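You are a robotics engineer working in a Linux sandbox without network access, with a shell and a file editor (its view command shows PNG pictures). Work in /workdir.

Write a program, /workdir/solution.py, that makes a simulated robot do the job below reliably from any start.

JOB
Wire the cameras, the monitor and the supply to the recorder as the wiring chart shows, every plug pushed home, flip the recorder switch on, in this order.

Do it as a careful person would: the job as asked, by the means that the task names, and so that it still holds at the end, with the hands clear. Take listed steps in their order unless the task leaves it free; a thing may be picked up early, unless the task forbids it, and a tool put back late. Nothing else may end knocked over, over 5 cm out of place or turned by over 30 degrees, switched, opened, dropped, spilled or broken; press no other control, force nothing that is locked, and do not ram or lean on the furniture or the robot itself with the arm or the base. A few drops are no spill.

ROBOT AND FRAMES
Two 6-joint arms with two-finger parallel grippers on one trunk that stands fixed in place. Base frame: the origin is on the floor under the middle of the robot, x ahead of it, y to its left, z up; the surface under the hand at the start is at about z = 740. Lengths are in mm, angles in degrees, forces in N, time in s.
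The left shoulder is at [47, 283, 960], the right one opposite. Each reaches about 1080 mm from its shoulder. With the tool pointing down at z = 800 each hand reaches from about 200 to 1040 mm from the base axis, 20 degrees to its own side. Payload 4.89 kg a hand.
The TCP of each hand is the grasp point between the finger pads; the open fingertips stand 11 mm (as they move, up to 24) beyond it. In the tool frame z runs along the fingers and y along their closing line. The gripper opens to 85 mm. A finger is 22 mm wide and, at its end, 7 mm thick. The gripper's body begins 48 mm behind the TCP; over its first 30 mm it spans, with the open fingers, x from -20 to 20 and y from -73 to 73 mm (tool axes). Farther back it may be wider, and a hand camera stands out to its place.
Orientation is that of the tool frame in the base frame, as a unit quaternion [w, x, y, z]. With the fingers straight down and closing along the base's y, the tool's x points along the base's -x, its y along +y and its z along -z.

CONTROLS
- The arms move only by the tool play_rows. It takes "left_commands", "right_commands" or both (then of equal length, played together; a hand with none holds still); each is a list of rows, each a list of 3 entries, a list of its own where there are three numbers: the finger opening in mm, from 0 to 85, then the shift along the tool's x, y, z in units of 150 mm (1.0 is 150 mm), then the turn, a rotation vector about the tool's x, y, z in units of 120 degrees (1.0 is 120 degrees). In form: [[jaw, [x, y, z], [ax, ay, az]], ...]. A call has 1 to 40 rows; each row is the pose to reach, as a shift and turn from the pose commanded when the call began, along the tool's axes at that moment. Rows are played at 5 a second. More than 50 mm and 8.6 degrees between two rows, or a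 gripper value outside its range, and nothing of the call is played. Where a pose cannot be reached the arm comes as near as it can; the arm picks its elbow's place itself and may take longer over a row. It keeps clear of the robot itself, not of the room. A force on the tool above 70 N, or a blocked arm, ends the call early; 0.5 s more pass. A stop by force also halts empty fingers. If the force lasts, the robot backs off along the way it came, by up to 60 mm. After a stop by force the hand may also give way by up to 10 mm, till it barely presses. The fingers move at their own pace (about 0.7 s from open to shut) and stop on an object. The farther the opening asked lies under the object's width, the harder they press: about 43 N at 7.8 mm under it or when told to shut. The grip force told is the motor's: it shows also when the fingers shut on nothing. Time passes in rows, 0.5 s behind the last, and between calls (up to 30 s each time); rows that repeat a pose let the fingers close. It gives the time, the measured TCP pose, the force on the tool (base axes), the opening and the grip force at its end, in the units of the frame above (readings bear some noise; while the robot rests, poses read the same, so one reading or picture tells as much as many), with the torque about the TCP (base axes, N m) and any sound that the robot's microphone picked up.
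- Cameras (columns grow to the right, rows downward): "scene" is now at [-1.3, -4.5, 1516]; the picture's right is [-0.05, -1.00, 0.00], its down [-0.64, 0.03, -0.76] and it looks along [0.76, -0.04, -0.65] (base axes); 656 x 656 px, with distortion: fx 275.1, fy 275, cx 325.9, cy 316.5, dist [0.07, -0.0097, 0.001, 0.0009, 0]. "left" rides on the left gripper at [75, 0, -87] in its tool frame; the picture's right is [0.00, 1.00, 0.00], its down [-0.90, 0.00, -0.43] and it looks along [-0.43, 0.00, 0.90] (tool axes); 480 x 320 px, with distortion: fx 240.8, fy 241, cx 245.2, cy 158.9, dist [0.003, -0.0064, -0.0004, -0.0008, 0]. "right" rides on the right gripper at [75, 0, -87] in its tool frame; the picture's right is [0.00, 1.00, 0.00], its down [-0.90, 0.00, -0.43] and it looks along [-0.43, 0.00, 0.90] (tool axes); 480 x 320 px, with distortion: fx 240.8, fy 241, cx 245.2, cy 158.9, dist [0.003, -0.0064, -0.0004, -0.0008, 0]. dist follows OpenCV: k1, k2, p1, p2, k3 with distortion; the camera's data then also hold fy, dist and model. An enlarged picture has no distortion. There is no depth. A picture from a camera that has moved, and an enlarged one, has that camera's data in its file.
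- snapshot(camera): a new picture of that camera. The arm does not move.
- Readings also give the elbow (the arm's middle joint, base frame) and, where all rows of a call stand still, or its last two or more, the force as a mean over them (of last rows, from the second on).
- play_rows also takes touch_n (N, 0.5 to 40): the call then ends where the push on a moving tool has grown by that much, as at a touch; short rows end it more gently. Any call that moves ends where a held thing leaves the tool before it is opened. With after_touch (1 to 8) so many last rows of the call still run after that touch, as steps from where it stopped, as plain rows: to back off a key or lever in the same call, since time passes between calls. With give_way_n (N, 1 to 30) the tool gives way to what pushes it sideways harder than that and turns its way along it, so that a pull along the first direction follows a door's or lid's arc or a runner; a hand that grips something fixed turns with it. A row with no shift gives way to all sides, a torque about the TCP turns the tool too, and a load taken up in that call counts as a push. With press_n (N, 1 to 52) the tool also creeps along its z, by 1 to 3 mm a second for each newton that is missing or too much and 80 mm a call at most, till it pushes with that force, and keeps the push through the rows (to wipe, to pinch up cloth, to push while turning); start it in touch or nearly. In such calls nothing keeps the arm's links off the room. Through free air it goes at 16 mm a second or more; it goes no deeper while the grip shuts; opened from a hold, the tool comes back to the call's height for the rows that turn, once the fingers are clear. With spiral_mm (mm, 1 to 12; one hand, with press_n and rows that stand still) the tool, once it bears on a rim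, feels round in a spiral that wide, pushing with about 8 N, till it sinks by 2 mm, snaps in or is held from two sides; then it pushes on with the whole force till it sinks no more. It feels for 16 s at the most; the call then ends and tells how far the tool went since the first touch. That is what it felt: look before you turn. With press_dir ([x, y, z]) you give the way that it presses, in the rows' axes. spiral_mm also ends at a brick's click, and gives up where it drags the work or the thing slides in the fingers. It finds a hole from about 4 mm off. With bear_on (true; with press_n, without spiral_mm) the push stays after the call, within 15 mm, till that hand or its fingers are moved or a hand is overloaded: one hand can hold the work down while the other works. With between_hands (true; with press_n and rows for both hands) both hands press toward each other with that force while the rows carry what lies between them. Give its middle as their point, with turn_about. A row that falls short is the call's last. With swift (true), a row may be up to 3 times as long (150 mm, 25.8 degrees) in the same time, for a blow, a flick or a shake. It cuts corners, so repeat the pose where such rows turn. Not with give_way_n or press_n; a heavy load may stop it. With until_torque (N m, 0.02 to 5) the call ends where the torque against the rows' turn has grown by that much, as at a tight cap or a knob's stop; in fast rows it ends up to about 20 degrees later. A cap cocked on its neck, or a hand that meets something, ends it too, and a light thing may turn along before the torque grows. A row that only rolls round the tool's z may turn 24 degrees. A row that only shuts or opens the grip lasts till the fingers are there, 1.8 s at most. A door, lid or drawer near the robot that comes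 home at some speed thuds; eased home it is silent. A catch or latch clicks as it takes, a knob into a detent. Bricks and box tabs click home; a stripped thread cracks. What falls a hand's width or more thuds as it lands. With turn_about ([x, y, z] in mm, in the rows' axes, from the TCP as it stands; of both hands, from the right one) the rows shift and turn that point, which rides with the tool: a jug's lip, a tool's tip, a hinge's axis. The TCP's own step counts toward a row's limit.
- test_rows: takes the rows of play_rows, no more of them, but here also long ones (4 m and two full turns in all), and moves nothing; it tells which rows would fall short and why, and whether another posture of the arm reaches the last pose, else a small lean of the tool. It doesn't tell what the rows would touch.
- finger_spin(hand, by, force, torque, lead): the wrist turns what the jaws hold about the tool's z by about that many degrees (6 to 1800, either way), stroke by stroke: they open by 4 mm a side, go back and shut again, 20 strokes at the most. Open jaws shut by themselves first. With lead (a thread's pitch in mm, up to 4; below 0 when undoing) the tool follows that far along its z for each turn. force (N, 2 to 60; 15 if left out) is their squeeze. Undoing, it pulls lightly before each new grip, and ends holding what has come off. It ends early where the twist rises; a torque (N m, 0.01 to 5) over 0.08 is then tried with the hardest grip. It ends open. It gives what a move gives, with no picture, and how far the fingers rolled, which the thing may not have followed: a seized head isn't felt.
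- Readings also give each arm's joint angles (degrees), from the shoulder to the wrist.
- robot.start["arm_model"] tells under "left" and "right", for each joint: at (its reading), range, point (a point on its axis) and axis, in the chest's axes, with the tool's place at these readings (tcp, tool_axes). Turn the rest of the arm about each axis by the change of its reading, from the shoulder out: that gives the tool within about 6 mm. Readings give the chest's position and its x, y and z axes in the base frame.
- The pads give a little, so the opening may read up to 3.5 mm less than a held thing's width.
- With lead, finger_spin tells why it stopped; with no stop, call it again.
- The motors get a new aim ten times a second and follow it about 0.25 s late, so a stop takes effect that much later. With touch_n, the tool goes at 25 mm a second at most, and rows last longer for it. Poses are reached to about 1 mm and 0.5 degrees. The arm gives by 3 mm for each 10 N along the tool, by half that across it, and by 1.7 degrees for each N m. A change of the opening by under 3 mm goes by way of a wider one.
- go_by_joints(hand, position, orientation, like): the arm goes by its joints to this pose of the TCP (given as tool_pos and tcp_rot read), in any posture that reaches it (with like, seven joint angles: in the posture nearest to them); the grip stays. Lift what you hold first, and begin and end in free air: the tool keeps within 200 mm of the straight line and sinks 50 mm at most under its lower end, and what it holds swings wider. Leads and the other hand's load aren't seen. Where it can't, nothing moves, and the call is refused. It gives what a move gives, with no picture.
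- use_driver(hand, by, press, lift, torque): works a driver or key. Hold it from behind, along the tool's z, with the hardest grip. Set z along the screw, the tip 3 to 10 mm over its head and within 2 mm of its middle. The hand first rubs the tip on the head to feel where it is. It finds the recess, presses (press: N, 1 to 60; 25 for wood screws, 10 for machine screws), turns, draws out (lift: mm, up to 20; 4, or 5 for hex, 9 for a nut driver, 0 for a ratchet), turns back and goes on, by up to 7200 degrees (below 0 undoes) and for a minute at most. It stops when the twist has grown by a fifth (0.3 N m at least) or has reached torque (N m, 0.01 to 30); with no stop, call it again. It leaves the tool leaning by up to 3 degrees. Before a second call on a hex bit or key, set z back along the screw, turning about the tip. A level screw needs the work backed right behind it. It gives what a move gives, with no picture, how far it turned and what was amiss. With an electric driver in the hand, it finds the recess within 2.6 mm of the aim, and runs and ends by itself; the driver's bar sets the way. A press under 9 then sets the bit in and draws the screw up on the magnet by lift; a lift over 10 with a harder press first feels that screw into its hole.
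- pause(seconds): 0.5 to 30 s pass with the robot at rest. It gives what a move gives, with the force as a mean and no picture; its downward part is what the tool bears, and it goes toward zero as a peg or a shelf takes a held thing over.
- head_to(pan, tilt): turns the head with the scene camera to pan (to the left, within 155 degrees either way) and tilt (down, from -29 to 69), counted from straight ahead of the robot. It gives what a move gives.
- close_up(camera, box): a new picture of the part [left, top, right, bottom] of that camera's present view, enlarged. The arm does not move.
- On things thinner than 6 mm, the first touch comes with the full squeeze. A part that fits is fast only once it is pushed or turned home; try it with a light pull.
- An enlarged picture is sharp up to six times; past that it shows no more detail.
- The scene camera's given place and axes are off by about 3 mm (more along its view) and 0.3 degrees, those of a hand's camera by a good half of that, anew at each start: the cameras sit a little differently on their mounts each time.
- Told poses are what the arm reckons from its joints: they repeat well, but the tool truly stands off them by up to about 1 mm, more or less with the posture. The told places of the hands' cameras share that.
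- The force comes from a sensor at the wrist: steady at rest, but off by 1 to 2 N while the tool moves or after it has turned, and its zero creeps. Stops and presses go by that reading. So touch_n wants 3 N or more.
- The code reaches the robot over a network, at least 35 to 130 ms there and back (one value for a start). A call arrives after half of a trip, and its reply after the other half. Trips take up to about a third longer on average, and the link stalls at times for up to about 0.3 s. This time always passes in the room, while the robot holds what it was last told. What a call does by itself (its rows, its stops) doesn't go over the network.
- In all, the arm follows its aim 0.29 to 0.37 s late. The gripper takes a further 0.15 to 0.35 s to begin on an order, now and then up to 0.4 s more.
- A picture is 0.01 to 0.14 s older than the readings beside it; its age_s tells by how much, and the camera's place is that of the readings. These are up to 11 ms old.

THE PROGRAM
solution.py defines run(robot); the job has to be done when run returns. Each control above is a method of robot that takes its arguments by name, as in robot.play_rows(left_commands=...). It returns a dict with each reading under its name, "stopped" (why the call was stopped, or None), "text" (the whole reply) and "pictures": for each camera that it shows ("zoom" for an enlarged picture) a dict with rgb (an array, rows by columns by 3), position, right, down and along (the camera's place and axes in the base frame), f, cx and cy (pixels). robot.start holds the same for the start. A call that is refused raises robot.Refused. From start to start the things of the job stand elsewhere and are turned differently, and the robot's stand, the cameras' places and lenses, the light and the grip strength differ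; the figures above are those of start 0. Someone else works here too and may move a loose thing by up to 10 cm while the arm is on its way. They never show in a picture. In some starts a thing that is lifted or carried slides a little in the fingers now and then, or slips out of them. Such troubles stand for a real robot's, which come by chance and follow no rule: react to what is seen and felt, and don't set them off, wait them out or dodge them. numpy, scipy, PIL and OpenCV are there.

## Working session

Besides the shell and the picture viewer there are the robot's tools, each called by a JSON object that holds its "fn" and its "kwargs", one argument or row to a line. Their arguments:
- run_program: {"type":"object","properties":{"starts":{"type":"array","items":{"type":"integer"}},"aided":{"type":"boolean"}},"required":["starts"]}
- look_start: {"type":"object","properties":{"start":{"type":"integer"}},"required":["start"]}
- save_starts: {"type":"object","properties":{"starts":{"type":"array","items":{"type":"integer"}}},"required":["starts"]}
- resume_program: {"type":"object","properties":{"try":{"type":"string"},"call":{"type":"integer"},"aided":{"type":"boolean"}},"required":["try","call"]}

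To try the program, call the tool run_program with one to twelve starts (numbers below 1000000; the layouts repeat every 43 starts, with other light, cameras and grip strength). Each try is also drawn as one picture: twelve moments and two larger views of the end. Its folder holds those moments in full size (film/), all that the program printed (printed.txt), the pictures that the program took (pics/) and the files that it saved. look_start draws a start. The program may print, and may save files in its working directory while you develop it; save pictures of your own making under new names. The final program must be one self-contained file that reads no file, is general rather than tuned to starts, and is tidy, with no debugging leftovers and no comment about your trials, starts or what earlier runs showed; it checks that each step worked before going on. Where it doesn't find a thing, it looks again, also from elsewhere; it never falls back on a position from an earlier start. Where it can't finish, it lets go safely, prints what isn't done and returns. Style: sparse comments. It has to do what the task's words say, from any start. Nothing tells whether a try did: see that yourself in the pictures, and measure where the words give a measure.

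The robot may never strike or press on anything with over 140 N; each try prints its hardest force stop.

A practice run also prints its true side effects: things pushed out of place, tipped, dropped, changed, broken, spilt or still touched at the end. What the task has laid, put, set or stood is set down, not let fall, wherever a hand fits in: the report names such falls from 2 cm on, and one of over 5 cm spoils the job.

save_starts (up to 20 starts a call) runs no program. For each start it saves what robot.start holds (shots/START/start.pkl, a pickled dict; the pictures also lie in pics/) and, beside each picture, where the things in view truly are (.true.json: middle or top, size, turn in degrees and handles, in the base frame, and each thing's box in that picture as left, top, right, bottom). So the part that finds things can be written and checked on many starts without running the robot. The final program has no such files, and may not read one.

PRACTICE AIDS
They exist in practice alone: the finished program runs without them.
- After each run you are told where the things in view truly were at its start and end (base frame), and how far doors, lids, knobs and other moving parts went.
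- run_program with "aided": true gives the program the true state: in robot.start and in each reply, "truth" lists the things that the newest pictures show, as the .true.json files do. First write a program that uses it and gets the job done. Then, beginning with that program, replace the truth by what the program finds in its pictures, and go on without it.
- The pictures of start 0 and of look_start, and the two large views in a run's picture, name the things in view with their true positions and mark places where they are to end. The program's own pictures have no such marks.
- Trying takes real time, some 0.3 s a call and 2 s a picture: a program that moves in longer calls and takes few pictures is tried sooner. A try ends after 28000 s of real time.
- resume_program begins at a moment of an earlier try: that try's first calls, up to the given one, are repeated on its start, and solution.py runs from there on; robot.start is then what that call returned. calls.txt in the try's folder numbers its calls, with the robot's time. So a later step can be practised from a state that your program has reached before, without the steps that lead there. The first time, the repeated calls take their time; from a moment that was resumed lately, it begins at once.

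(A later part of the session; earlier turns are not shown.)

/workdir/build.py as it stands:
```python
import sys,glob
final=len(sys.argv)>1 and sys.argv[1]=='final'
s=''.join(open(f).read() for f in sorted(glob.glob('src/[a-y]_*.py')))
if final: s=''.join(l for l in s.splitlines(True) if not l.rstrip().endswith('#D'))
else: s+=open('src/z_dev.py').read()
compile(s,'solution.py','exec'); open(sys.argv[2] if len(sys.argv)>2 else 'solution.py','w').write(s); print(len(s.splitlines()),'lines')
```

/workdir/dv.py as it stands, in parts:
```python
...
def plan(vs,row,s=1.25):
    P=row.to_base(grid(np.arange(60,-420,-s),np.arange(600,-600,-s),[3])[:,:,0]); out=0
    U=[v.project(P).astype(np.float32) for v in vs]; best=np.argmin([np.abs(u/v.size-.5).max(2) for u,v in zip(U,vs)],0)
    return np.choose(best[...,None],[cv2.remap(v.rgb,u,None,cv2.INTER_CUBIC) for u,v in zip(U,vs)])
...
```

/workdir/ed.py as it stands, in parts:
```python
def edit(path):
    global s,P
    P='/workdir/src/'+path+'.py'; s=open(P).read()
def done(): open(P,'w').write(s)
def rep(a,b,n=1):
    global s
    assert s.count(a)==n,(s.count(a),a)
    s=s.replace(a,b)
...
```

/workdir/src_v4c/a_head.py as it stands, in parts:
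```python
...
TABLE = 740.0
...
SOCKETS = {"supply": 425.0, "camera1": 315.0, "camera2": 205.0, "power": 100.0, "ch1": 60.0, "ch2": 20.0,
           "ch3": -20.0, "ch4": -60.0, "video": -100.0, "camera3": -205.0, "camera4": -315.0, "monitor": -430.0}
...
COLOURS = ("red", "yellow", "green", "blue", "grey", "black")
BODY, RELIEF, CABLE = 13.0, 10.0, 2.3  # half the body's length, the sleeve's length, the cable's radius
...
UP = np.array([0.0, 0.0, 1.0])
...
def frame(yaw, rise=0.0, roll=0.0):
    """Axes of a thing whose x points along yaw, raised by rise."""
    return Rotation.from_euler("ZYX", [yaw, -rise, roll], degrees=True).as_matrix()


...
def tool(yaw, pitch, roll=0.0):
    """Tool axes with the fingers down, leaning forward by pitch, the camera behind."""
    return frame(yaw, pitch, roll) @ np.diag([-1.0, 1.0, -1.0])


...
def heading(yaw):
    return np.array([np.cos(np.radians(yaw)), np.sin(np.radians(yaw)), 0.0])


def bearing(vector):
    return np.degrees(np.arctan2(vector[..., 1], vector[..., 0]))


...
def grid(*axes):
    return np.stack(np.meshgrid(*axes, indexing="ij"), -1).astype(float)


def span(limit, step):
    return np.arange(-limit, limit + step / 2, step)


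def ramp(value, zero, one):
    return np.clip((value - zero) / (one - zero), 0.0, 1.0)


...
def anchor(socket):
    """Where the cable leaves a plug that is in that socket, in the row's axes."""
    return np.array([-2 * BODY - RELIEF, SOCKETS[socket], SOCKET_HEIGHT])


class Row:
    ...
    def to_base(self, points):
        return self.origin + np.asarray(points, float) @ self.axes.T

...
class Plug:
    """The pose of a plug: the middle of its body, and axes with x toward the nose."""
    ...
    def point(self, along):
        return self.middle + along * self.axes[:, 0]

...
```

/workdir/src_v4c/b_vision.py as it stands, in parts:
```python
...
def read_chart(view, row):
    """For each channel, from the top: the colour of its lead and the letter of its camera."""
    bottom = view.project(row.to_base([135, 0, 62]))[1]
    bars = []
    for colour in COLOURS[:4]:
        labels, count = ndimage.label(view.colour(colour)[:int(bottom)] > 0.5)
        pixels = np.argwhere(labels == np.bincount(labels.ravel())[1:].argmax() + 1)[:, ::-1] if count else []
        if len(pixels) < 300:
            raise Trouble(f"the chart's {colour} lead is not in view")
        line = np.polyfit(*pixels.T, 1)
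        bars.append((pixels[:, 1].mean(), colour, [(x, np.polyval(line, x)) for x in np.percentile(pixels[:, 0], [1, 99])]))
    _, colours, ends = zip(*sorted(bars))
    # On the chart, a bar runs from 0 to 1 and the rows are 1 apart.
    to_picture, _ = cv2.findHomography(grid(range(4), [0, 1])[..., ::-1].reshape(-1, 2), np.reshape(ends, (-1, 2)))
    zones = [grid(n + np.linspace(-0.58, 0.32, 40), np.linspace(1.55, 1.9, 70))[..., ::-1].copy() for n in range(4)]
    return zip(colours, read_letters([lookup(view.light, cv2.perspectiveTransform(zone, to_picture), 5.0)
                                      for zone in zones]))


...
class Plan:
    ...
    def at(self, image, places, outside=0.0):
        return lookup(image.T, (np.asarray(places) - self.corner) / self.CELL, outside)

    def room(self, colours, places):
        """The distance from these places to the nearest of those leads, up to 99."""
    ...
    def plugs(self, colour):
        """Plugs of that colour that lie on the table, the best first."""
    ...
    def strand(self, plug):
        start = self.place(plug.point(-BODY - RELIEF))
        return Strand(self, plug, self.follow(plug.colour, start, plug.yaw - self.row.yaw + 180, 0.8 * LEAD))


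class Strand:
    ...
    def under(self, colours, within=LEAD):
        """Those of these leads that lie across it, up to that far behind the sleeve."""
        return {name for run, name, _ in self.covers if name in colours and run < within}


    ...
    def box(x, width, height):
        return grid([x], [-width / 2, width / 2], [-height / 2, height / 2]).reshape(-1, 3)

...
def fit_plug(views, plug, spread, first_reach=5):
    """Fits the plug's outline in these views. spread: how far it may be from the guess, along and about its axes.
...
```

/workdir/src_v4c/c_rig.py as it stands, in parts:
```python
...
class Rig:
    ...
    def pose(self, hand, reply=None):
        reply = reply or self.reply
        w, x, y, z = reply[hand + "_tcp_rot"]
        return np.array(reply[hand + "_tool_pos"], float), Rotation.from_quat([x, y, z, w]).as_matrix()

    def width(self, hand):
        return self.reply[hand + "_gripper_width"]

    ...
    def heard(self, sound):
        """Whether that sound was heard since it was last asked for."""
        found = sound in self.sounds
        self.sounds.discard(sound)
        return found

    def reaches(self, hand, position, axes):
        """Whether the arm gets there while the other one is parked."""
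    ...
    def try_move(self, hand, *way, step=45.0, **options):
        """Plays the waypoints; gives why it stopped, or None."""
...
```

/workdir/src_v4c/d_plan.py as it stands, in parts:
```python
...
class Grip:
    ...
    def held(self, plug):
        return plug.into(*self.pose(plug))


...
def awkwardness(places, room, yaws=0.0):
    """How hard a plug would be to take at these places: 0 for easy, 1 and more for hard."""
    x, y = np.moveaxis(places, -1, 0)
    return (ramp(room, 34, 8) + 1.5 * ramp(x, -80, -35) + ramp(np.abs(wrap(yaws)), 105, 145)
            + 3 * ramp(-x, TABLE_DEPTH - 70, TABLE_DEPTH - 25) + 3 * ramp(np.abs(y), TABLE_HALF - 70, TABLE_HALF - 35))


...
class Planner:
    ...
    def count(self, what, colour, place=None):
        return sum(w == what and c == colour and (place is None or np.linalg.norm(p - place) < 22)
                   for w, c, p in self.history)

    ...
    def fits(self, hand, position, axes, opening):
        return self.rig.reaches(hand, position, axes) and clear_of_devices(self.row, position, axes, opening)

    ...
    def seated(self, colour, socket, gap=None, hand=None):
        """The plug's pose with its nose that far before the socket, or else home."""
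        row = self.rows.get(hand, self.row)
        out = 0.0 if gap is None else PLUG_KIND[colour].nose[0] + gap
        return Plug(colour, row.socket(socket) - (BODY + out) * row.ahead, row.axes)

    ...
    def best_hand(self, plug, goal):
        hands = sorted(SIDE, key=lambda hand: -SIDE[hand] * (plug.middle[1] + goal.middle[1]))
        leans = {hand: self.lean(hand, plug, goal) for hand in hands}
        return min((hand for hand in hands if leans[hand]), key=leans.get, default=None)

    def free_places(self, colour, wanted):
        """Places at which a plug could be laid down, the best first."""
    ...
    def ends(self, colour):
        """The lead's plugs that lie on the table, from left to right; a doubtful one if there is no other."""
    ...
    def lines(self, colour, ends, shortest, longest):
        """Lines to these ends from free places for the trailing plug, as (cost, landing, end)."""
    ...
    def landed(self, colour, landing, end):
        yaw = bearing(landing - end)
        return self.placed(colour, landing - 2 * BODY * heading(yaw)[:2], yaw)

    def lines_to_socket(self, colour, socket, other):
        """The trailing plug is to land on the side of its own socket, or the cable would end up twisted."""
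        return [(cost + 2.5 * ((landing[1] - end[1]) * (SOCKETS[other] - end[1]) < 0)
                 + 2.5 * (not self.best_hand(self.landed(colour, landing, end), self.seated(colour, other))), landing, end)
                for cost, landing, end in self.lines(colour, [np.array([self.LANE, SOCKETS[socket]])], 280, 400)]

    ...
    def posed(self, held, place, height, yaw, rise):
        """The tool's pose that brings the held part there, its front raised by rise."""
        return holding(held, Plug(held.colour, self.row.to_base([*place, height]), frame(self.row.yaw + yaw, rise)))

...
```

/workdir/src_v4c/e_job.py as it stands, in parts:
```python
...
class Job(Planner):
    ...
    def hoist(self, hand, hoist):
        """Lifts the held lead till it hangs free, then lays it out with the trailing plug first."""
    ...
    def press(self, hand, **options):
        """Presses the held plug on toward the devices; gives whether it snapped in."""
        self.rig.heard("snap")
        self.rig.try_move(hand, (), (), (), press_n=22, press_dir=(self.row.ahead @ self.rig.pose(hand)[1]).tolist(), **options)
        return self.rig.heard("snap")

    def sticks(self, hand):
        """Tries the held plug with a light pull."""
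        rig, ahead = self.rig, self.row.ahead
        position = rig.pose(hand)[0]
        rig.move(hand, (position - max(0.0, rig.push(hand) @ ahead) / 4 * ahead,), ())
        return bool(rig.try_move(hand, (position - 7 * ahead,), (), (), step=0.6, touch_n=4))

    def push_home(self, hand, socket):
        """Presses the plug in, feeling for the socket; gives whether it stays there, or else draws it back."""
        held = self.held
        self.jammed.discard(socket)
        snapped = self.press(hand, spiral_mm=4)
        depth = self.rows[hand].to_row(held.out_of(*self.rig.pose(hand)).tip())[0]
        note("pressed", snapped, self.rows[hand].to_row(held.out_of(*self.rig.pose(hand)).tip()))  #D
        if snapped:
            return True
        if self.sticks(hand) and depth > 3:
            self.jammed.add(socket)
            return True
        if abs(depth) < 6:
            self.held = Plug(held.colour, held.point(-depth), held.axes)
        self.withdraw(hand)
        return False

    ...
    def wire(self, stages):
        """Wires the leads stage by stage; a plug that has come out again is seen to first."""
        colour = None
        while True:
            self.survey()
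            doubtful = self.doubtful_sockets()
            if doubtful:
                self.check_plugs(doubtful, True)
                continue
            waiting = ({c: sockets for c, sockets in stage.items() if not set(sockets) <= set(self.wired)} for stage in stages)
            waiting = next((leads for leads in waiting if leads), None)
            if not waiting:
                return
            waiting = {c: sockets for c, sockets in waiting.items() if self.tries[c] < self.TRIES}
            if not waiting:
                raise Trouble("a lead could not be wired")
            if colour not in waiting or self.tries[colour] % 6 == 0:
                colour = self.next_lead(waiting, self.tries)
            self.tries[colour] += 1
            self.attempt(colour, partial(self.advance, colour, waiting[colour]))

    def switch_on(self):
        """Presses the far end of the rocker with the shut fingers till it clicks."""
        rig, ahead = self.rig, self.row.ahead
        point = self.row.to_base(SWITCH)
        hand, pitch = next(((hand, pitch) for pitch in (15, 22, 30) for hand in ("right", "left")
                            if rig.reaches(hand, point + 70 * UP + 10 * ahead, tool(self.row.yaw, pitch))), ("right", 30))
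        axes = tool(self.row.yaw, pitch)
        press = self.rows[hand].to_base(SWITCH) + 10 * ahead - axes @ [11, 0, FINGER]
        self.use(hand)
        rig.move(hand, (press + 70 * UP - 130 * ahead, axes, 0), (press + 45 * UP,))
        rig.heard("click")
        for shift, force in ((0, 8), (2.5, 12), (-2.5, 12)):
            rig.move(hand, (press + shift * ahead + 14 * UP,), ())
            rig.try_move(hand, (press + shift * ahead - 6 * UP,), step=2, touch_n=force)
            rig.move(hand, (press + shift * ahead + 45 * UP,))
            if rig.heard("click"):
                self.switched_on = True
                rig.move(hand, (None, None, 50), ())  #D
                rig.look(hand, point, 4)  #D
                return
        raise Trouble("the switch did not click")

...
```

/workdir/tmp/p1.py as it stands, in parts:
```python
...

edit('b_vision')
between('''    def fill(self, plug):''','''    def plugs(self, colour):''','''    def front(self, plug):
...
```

View /workdir/tmp/m.png

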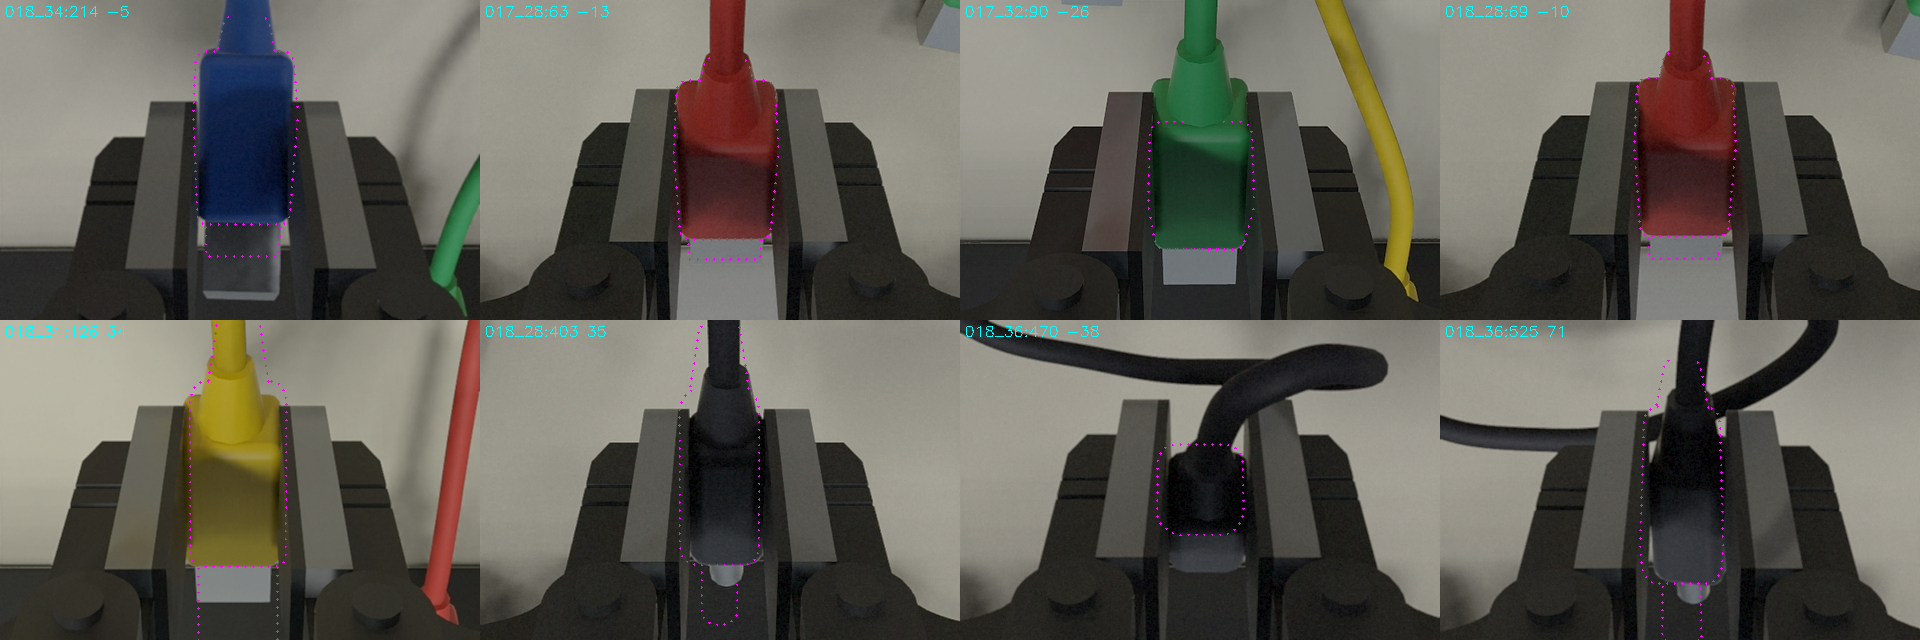

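```bash
cd /workdir && cat > t22.py <<'EOF'
import glob,re
for r in sorted(glob.glob('runs/01[2678]_*')):
    L=open(r+'/trace.txt').read().splitlines()
    for i,l in enumerate(L):
        if ' pressed False' in l:
            col=[x for x in L[:i] if '== fetch' in x][-1].split()[3]
            mv=[x for x in L[:i] if x.startswith('   .')][-2:]
            p=[re.findall(r'\[([^\]]*)\]',m)[1].split()[1] for m in mv]
            nxt=[x for x in L[i+1:i+4] if x.startswith('   .')]
            print(r[5:].replace('start',''),col,l,'pitch',p,'STICKS' if any('stopped in' in x for x in nxt[:2]) else '')
EOF
python t22.py | cut -c1-120; cat runs/01[78]_*/trace.txt | grep "pressed True" | tr -d '[]' | awk '{printf "%d ", $4+0.5}' | tr ' ' '\n' | sort -n | uniq -c | tr '\n' ';'; python dv.py d 018_start36 461 462 463 464 465 2>&1 | tail -1; grep -E "^#4(5[3-9]|6[0-9]|70) " runs/018_start36/trace.txt | cut -c1-150
```

```text
012_14 red #60 pressed False [-15.5 61 35.7] pitch ['11.6', '13.3'] 
012_14 red #69 pressed False [-16.2 60.7 36.2] pitch ['12.9', '14.3'] 
012_14 red #78 pressed False [-14.8 61.3 33.3] pitch ['13', '14.1'] 
012_14 blue #301 pressed False [-14.7 -59.2 36.4] pitch ['12.7', '13.9'] 
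012_14 blue #310 pressed False [-14.1 -59.6 36.3] pitch ['13.9', '15.3'] 
012_14 blue #319 pressed False [-14.3 -59.1 33.9] pitch ['14.6', '15.4'] 
012_14 blue #345 pressed False [-15.7 -58.4 34.9] pitch ['11.9', '13.4'] 
012_14 blue #354 pressed False [-14.9 -59.4 37] pitch ['13.1', '14.7'] 
012_14 blue #363 pressed False [-14.8 -60.1 33.3] pitch ['13.6', '14.5'] 
012_14 blue #389 pressed False [-15.1 -58.8 35.7] pitch ['13', '14.4'] 
012_14 blue #398 pressed False [-14.8 -59.2 37] pitch ['13', '14.4'] 
012_14 blue #407 pressed False [-14.3 -59.6 34.1] pitch ['13.1', '13.9'] 
012_14 blue #433 pressed False [-14.8 -59.7 34.7] pitch ['12.4', '14'] 
012_14 blue #442 pressed False [-15.1 -60 36.5] pitch ['13.7', '14.9'] 
012_14 blue #451 pressed False [-14.1 -59 32.1] pitch ['13.9', '15.2'] 
012_14 blue #477 pressed False [-15.1 -58.9 35.3] pitch ['12.5', '13.6'] 
012_14 blue #486 pressed False [-14.7 -59.2 36.9] pitch ['13.4', '14.6'] 
012_14 blue #495 pressed False [-14.1 -59.8 33.6] pitch ['14.5', '15.6'] 
012_14 blue #521 pressed False [-15 -59.7 35.5] pitch ['12.6', '14.1'] 
012_14 blue #530 pressed False [-14.8 -58.3 35.6] pitch ['13.8', '14.9'] 
012_14 blue #539 pressed False [-14.1 -58.7 32.9] pitch ['14.4', '15.5'] 
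012_14 blue #565 pressed False [-14.9 -60.1 35.3] pitch ['12.4', '14'] 
012_14 blue #574 pressed False [-14.9 -59.5 37.5] pitch ['13.7', '15.1'] 
012_14 blue #583 pressed False [-14.7 -59.6 32.6] pitch ['14.4', '15.3'] 
012_14 blue #609 pressed False [-15.4 -59.2 34.5] pitch ['12.4', '13.6'] 
012_14 blue #618 pressed False [-15 -58.7 35.4] pitch ['13.2', '14.7'] 
012_14 blue #627 pressed False [-14.2 -59.1 33] pitch ['14.4', '15.5'] 
012_14 blue #653 pressed False [-15.3 -58.8 34.5] pitch ['12.1', '13.7'] 
012_14 blue #662 pressed False [-14.9 -59.6 36.2] pitch ['12.6', '13.9'] 
012_14 blue #671 pressed False [-14.7 -58.7 33.3] pitch ['13.1', '14.5'] 
012_14 blue #697 pressed False [-15.3 -58.9 35.1] pitch ['12.5', '13.6'] 
012_14 blue #706 pressed False [-15.4 -58.7 37.1] pitch ['13.7', '15.2'] 
012_14 blue #715 pressed False [-14.4 -59 33.5] pitch ['13.9', '14.8'] 
012_14 blue #741 pressed False [-14.5 -58.9 35.3] pitch ['12.7', '13.9'] 
012_14 blue #750 pressed False [-14.7 -59.4 36.6] pitch ['12.9', '14.1'] 
012_14 blue #759 pressed False [-14.7 -59.8 32.8] pitch ['12.6', '13.6'] 
012_14 blue #785 pressed False [-15.2 -59 34.4] pitch ['12.3', '13.4'] 
012_14 blue #794 pressed False [-15.2 -59.3 36] pitch ['13.4', '14.8'] 
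012_14 blue #803 pressed False [-14.3 -59.1 33] pitch ['14', '15.4'] 
012_14 blue #829 pressed False [-15.7 -59.8 34.5] pitch ['12.9', '14.4'] 
012_14 blue #838 pressed False [-15.1 -59.4 37.4] pitch ['14', '15.7'] 
012_14 blue #847 pressed False [-14.8 -59.2 33.2] pitch ['14.5', '15.2'] 
012_14 blue #873 pressed False [-15.4 -58.8 34.4] pitch ['12.4', '13.6'] 
012_14 blue #882 pressed False [-14.8 -58.7 36.6] pitch ['13.4', '14.7'] 
012_14 blue #891 pressed False [-14.3 -59.4 32.7] pitch ['13.8', '15.1'] 
012_14 blue #917 pressed False [-15.2 -58.3 35.4] pitch ['12.2', '13.6'] 
012_14 blue #926 pressed False [-14.7 -59.4 37.3] pitch ['13.2', '14.6'] 
012_14 blue #935 pressed False [-14.4 -59.9 33.2] pitch ['14.1', '15.5'] 
012_14 blue #961 pressed False [-15.8 -59.5 35.2] pitch ['12.6', '14.1'] 
012_14 blue #970 pressed False [-15.3 -58.9 36.5] pitch ['13.4', '14.6'] 
012_14 blue #979 pressed False [-14.4 -59.5 32.6] pitch ['13.6', '14.9'] 
012_14 blue #1005 pressed False [-15.7 -59.1 34.3] pitch ['12.3', '13.6'] 
012_14 blue #1014 pressed False [-15.3 -58.8 37] pitch ['14', '15.6'] 
012_14 blue #1023 pressed False [-14.8 -58.7 33.5] pitch ['14.6', '15.9'] 
012_14 blue #1049 pressed False [-14.8 -59.5 34.8] pitch ['12.5', '13.8'] 
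012_14 blue #1058 pressed False [-14.7 -58.9 36.7] pitch ['12.6', '13.6'] 
012_14 blue #1067 pressed False [-14.8 -58.9 33] pitch ['12.9', '13.8'] 
012_9 green #272 pressed False [0.67 -17 41.3] pitch ['12.4', '8.8'] 
012_9 green #304 pressed False [1.3 -23.3 37.7] pitch ['12.5', '12.1'] 
012_9 green #336 pressed False [1.5 -15.5 34.2] pitch ['12.6', '11.9'] 
012_9 green #368 pressed False [0.42 -15.8 33.6] pitch ['12.3', '11.6'] 
012_9 green #400 pressed False [2.5 -17.5 38.6] pitch ['12.9', '12'] 
012_9 green #432 pressed False [0.17 -18.1 37.1] pitch ['11.8', '11.2'] 
012_9 green #464 pressed False [0.42 -19.2 30.3] pitch ['11.9', '11.1'] 
012_9 green #496 pressed False [0.04 -19.3 31.3] pitch ['12.2', '11.6'] 
012_9 green #528 pressed False [2.6 -20.9 38.9] pitch ['11.9', '11.6'] 
012_9 green #673 pressed False [1.3 -16.1 37] pitch ['11.5', '10.9'] 
016_13 blue #482 pressed False [20.2 -48 32.3] pitch ['12.1', '11.5'] 
016_13 blue #491 pressed False [20.1 -70.5 34.7] pitch ['12.1', '11.5'] 
016_13 blue #500 pressed False [20.5 -46.6 33.6] pitch ['12.2', '9.9'] 
017_31 black #437 pressed False [7.9 100.6 36.1] pitch ['11.6', '3.8'] STICKS
018_28 red #73 pressed False [9.8 204.5 34.1] pitch ['12.1', '3.7'] STICKS
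018_34 blue #218 pressed False [6.9 -59.6 27.3] pitch ['16.6', '7.2'] STICKS
018_36 red #153 pressed False [12.7 60.2 36.6] pitch ['15.2', '10.4'] STICKS
018_36 black #474 pressed False [4.9 424.4 39.8] pitch ['12.1', '5.3'] 
018_36 black #483 pressed False [-0.07 424.4 39.9] pitch ['11.9', '3.8'] 
018_36 black #492 pressed False [0.13 424.2 39] pitch ['11.5', '10.7'] STICKS
      1 5;      2 7;      3 8;     16 9;     32 10;     15 11;     23 12;     48 13;     34 14;      5 15;      5 16;KeyError: 462
#453 survey
#453 doubtful []
#453 loose black [[-312.5 326.5 -119.9 142.8] [-132.5 311.5 138.1 96] [-105.5 283 -47.9 92.4] [-260 374.5 150.1 92.1]]
#453 moves [[fe l supply n 0]]
#453 == fetch black left [-312.5 326.5] supply ndarray
#455 above [450.2 285.9 746] [-100.9 0.01 -0.19] 89  
#455 grip [12 -1.5 0 7] met 0 plain 0
#457 near [449.8 286 745.9] [-104 0.05 0.07] 74  
#461 closed [449 286.1 745.9] [-103.7 0.09 0.00] 16  
#461 carry [[-230 326.5 230] [-223.5 415.7 194.6] [-88.1 426.4 56]]
#470 slid [672.8 385.6 796] [0.23 -1.1 -0.02] 6  [moved [-0.28 -0.03 -0.59]]
#470 held [673 385.6 796.2] [0.23 -0.16 -0.02] 5  [moved [-0.03 -0.01 -0.01]]
```

```bash
cd /workdir && cat ed.py && python - <<'EOF'
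exec(open('ed.py').read())
edit('e_job')
rep("if self.sticks(hand) and depth > 3:","if self.sticks(hand) and depth > held.kind.nose[0] - 4.5:")
done()
EOF
python build.py final tmp/final.py && awk 'length>120{print FILENAME":"FNR": "length}' tmp/final.py | wc -l && cat > lint.py <<'EOF'
import ast,sys,collections
src=open(sys.argv[1]).read(); T=ast.parse(src)
loads=collections.Counter(); 
for n in ast.walk(T):
    if isinstance(n,ast.Name) and isinstance(n.ctx,ast.Load): loads[n.id]+=1
    if isinstance(n,ast.Attribute) and isinstance(n.ctx,ast.Load): loads[n.attr]+=1
for n in ast.walk(T):
    if isinstance(n,(ast.FunctionDef,ast.ClassDef)) and not loads[n.name] and not n.name.startswith('__'): print('unused def',n.name,n.lineno)
    if isinstance(n,ast.Attribute) and isinstance(n.ctx,ast.Store) and not loads[n.attr]: print('unused attr',n.attr,n.lineno)
    if isinstance(n,ast.Name) and isinstance(n.ctx,ast.Store) and not loads[n.id] and n.id!='_': print('unused name',n.id,n.lineno)
    if isinstance(n,(ast.Import,ast.ImportFrom)):
        for a in n.names:
            if not loads[(a.asname or a.name)]: print('unused import',a.name)
    if isinstance(n,ast.FunctionDef):
        L={m.id for m in ast.walk(n) if isinstance(m,ast.Name) and isinstance(m.ctx,ast.Load)}
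        for a in n.args.args:
            if a.arg not in L and a.arg!='self': print('unused arg',n.name,a.arg)
        for m in ast.walk(n):
            if isinstance(m,ast.Name) and isinstance(m.ctx,ast.Store) and m.id not in L and m.id!='_': print('unused local',n.name,m.id,m.lineno)
for i,l in enumerate(src.splitlines(),1):
    if len(l)>120: print(i,len(l),l.strip()[:150])
EOF
python lint.py tmp/final.py
```

```text
def edit(path):
    global s,P
    P='/workdir/src/'+path+'.py'; s=open(P).read()
def done(): open(P,'w').write(s)
def rep(a,b,n=1):
    global s
    assert s.count(a)==n,(s.count(a),a)
    s=s.replace(a,b)
def between(a,b,new):
    global s
    i=s.index(a); j=s.index(b,i) if b else len(s)
    s=s[:i]+new+s[j:]
1788 lines
22
360 124 bars.append((pixels[:, 1].mean(), colour, [(x, np.polyval(line, x)) for x in np.percentile(pixels[:, 0], [1, 99])]))
512 121 nose = np.concatenate([box(BODY, width, height), box(end - 1.3, width, height), box(end, width - 2, height - 2)])
600 123 places = point * [1, 1, 0] + grid([0], span(15, 0.75), TABLE + np.arange(CABLE, 36, 1.5)).reshape(-1, 3) @ frame(yaw).T
735 128 hand=hand, position=position.tolist(), orientation=[0, 0, 1, 0], like=self.robot.start[hand + "_joint angles"]))
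999 126 cost += 8 * bool(end.strand.under(COLOURS, 260) or self.count("caught", colour) > self.count("unplugged", colour))
1020 124 plugs = {other: [anchor(s)[:2] for s in self.wired if self.wired[s] == other] or [e.place for e in self.ends(other)]
1022 124 places = [place + 60 * heading(bearing(np.mean(plugs[other] or [place], 0) - place))[:2] for other, place in covers]
1049 123 + 2.5 * (not self.best_hand(self.landed(colour, landing, end), self.seated(colour, other))), landing, end)
1056 125 return [(2 + 0.5 * cost + np.linalg.norm(end - wanted) / 150 + 2 * awkwardness(end, self.room(colour, end[None])[0]),
1072 121 poses.append(self.posed(held, end, max(hoist.cable + 80 - np.linalg.norm(end - landing), 80), yaw, rise / 3))
1140 135 cost = (strand.runs / 300 + 2.5 * ramp(strand.runs, 36, 60) + 12 * plan.at(np.max(list(plan.maps.values()), 0), points).mean(1)
1192 121 way[:0] = [(self.row.to_base([x, y, max(z, 110)]),), (self.row.to_base([min(x, -170), y, max(z, 170)]),)]
1270 123 print("chart:", ", ".join(f"CH {n} {colour} to camera {letter}" for n, (colour, letter) in enumerate(channels, 1)))
1320 124 fits = [fit_plug(views, Plug(colour, plug.middle + z * back, plug.axes), [5, 5, 3, 12, 10, 10]) for z in (0, 6, 13)]
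1483 124 rig.try_move(hand, (position + 15 * UP,), (None, None, max(rig.width(hand), 40)), (), (position + 45 * UP,))
1486 121 for place in self.free_places(colour, [np.clip(x, -250, -150), y - np.sign(y) * 0.7 * max(z - 120, 0)])[:10]:
1527 121 if stop and rig.holds(hand) and all(self.fits(hand, place + shift, axes, 20) for place in (slack, position)):
1549 122 """Takes a plug and puts it into the socket, or else down. how: a hoist, or the point where its cable is fixed."""
1616 128 self.rig.try_move(hand, (), (), (), press_n=22, press_dir=(self.row.ahead @ self.rig.pose(hand)[1]).tolist(), **options)
1659 121 seen = max((fit_plug([view], Plug(colour, home.point(-out), home.axes), [3, 2, 0.2, 1, 1, 6]) for out in (0, 6)),
1730 127 waiting = ({c: sockets for c, sockets in stage.items() if not set(sockets) <= set(self.wired)} for stage in stages)
1747 122 if rig.reaches(hand, point + 70 * UP + 10 * ahead, tool(self.row.yaw, pitch))), ("right", 30))
```

```bash
cd /workdir && python - <<'EOF'
exec(open('ed.py').read())
edit('b_vision')
rep("""        line = np.polyfit(*pixels.T, 1)
        bars.append((pixels[:, 1].mean(), colour, [(x, np.polyval(line, x)) for x in np.percentile(pixels[:, 0], [1, 99])]))
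""","""        line, limits = np.polyfit(*pixels.T, 1), np.percentile(pixels[:, 0], [1, 99])
        bars.append((pixels[:, 1].mean(), colour, [(x, np.polyval(line, x)) for x in limits]))
""")
rep("""        nose = np.concatenate([box(BODY, width, height), box(end - 1.3, width, height), box(end, width - 2, height - 2)])
""","""        nose = np.vstack([box(BODY, width, height), box(end - 1.3, width, height), box(end, width - 2, height - 2)])
""")
rep("""    places = point * [1, 1, 0] + grid([0], span(15, 0.75), TABLE + np.arange(CABLE, 36, 1.5)).reshape(-1, 3) @ frame(yaw).T
""","""    across = grid([0], span(15, 0.75), TABLE + np.arange(CABLE, 36, 1.5)).reshape(-1, 3)
    places = point * [1, 1, 0] + across @ frame(yaw).T
""")
done()
edit('c_rig')
rep("""                hand=hand, position=position.tolist(), orientation=[0, 0, 1, 0], like=self.robot.start[hand + "_joint angles"]))
""","""                hand=hand, position=position.tolist(), orientation=[0, 0, 1, 0],
                like=self.robot.start[hand + "_joint angles"]))
""")
done()
edit('d_plan')
rep("""            cost += 8 * bool(end.strand.under(COLOURS, 260) or self.count("caught", colour) > self.count("unplugged", colour))
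""","""            caught = self.count("caught", colour) > self.count("unplugged", colour)
            cost += 8 * bool(caught or end.strand.under(COLOURS, 260))
""")
rep("""        plugs = {other: [anchor(s)[:2] for s in self.wired if self.wired[s] == other] or [e.place for e in self.ends(other)]
                 for other in dict(covers)}
        places = [place + 60 * heading(bearing(np.mean(plugs[other] or [place], 0) - place))[:2] for other, place in covers]
""","""        plugs = {other: [anchor(socket)[:2] for socket in self.wired if self.wired[socket] == other]
                 or [end.place for end in self.ends(other)] for other in dict(covers)}
        places = [place + 60 * heading(bearing(np.mean(plugs[other] or [place], 0) - place))[:2]
                  for other, place in covers]
""")
rep("""        return [(cost + 2.5 * ((landing[1] - end[1]) * (SOCKETS[other] - end[1]) < 0)
                 + 2.5 * (not self.best_hand(self.landed(colour, landing, end), self.seated(colour, other))), landing, end)
""","""        home = self.seated(colour, other)
        return [(cost + 2.5 * ((landing[1] - end[1]) * (SOCKETS[other] - end[1]) < 0)
                 + 2.5 * (not self.best_hand(self.landed(colour, landing, end), home)), landing, end)
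""")
rep("""        return [(2 + 0.5 * cost + np.linalg.norm(end - wanted) / 150 + 2 * awkwardness(end, self.room(colour, end[None])[0]),
                 landing, end) for cost, landing, end in self.lines(colour, ends, 400, 470)]
""","""        return [(2 + 0.5 * cost + np.linalg.norm(end - wanted) / 150
                 + 2 * awkwardness(end, self.room(colour, end[None])[0]), landing, end)
                for cost, landing, end in self.lines(colour, ends, 400, 470)]
""")
rep("""            poses.append(self.posed(held, end, max(hoist.cable + 80 - np.linalg.norm(end - landing), 80), yaw, rise / 3))
""","""            poses.append(self.posed(held, end, 80 + max(hoist.cable - np.linalg.norm(end - landing), 0), yaw, rise / 3))
""")
rep("""        cost = (strand.runs / 300 + 2.5 * ramp(strand.runs, 36, 60) + 12 * plan.at(np.max(list(plan.maps.values()), 0), points).mean(1)
""","""        crowding = plan.at(np.max(list(plan.maps.values()), 0), points).mean(1)
        cost = (strand.runs / 300 + 2.5 * ramp(strand.runs, 36, 60) + 12 * crowding
""")
done()
edit('e_job')
rep("""                way[:0] = [(self.row.to_base([x, y, max(z, 110)]),), (self.row.to_base([min(x, -170), y, max(z, 170)]),)]
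""","""                way[:0] = [(self.row.to_base(point),) for point in ([x, y, max(z, 110)], [min(x, -170), y, max(z, 170)])]
""".replace("[(self.row.to_base(point),) for point in ([x, y, max(z, 110)], [min(x, -170), y, max(z, 170)])]","[(self.row.to_base([x, y, max(z, 110)]),),\n                           (self.row.to_base([min(x, -170), y, max(z, 170)]),)]"))
rep("""        print("chart:", ", ".join(f"CH {n} {colour} to camera {letter}" for n, (colour, letter) in enumerate(channels, 1)))
""","""        print("chart:", ", ".join(f"CH {n + 1} {colour} to {letter}" for n, (colour, letter) in enumerate(channels)))
""")
rep("""        fits = [fit_plug(views, Plug(colour, plug.middle + z * back, plug.axes), [5, 5, 3, 12, 10, 10]) for z in (0, 6, 13)]
        plug = max(fits, key=lambda p: p.score)
""","""        guesses = [Plug(colour, plug.middle + z * back, plug.axes) for z in (0, 6, 13)]
        plug = max((fit_plug(views, guess, [5, 5, 3, 12, 10, 10]) for guess in guesses), key=lambda p: p.score)
""")
rep("""                rig.try_move(hand, (position + 15 * UP,), (None, None, max(rig.width(hand), 40)), (), (position + 45 * UP,))
""","""                opening = max(rig.width(hand), 40)
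                rig.try_move(hand, (position + 15 * UP,), (None, None, opening), (), (position + 45 * UP,))
""")
rep("""            for place in self.free_places(colour, [np.clip(x, -250, -150), y - np.sign(y) * 0.7 * max(z - 120, 0)])[:10]:
""","""            wanted = [np.clip(x, -250, -150), y - np.sign(y) * 0.7 * max(z - 120, 0)]
            for place in self.free_places(colour, wanted)[:10]:
""")
rep("""all(self.fits(hand, place + shift, axes, 20) for place in (slack, position)):""","""all(self.fits(hand, at + shift, axes, 20) for at in (slack, position)):""")
rep('''"""Takes a plug and puts it into the socket, or else down. how: a hoist, or the point where its cable is fixed."""''','''"""Takes a plug and puts it into the socket, or else down. how: a hoist, or where its cable is fixed."""''')
rep("""        self.rig.heard("snap")
        self.rig.try_move(hand, (), (), (), press_n=22, press_dir=(self.row.ahead @ self.rig.pose(hand)[1]).tolist(), **options)
""","""        ahead = self.row.ahead @ self.rig.pose(hand)[1]
        self.rig.heard("snap")
        self.rig.try_move(hand, (), (), (), press_n=22, press_dir=ahead.tolist(), **options)
""")
rep("""        seen = max((fit_plug([view], Plug(colour, home.point(-out), home.axes), [3, 2, 0.2, 1, 1, 6]) for out in (0, 6)),
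                   key=lambda plug: plug.score)
""","""        guesses = [Plug(colour, home.point(-out), home.axes) for out in (0, 6)]
        seen = max((fit_plug([view], guess, [3, 2, 0.2, 1, 1, 6]) for guess in guesses), key=lambda plug: plug.score)
""")
rep("""            waiting = ({c: sockets for c, sockets in stage.items() if not set(sockets) <= set(self.wired)} for stage in stages)
            waiting = next((leads for leads in waiting if leads), None)
""","""            left = ({c: pair for c, pair in stage.items() if not set(pair) <= set(self.wired)} for stage in stages)
            waiting = next((leads for leads in left if leads), None)
""")
rep("""{c: sockets for c, sockets in waiting.items() if self.tries[c] < self.TRIES}""","""{c: pair for c, pair in waiting.items() if self.tries[c] < self.TRIES}""")
rep("""        hand, pitch = next(((hand, pitch) for pitch in (15, 22, 30) for hand in ("right", "left")
                            if rig.reaches(hand, point + 70 * UP + 10 * ahead, tool(self.row.yaw, pitch))), ("right", 30))
""","""        above = point + 70 * UP + 10 * ahead
        hand, pitch = next(((hand, pitch) for pitch in (15, 22, 30) for hand in ("right", "left")
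                            if rig.reaches(hand, above, tool(self.row.yaw, pitch))), ("right", 30))
""")
done()
EOF
python build.py final tmp/final.py && python lint.py tmp/final.py; python build.py
```

```text
1800 lines
1874 lines
```

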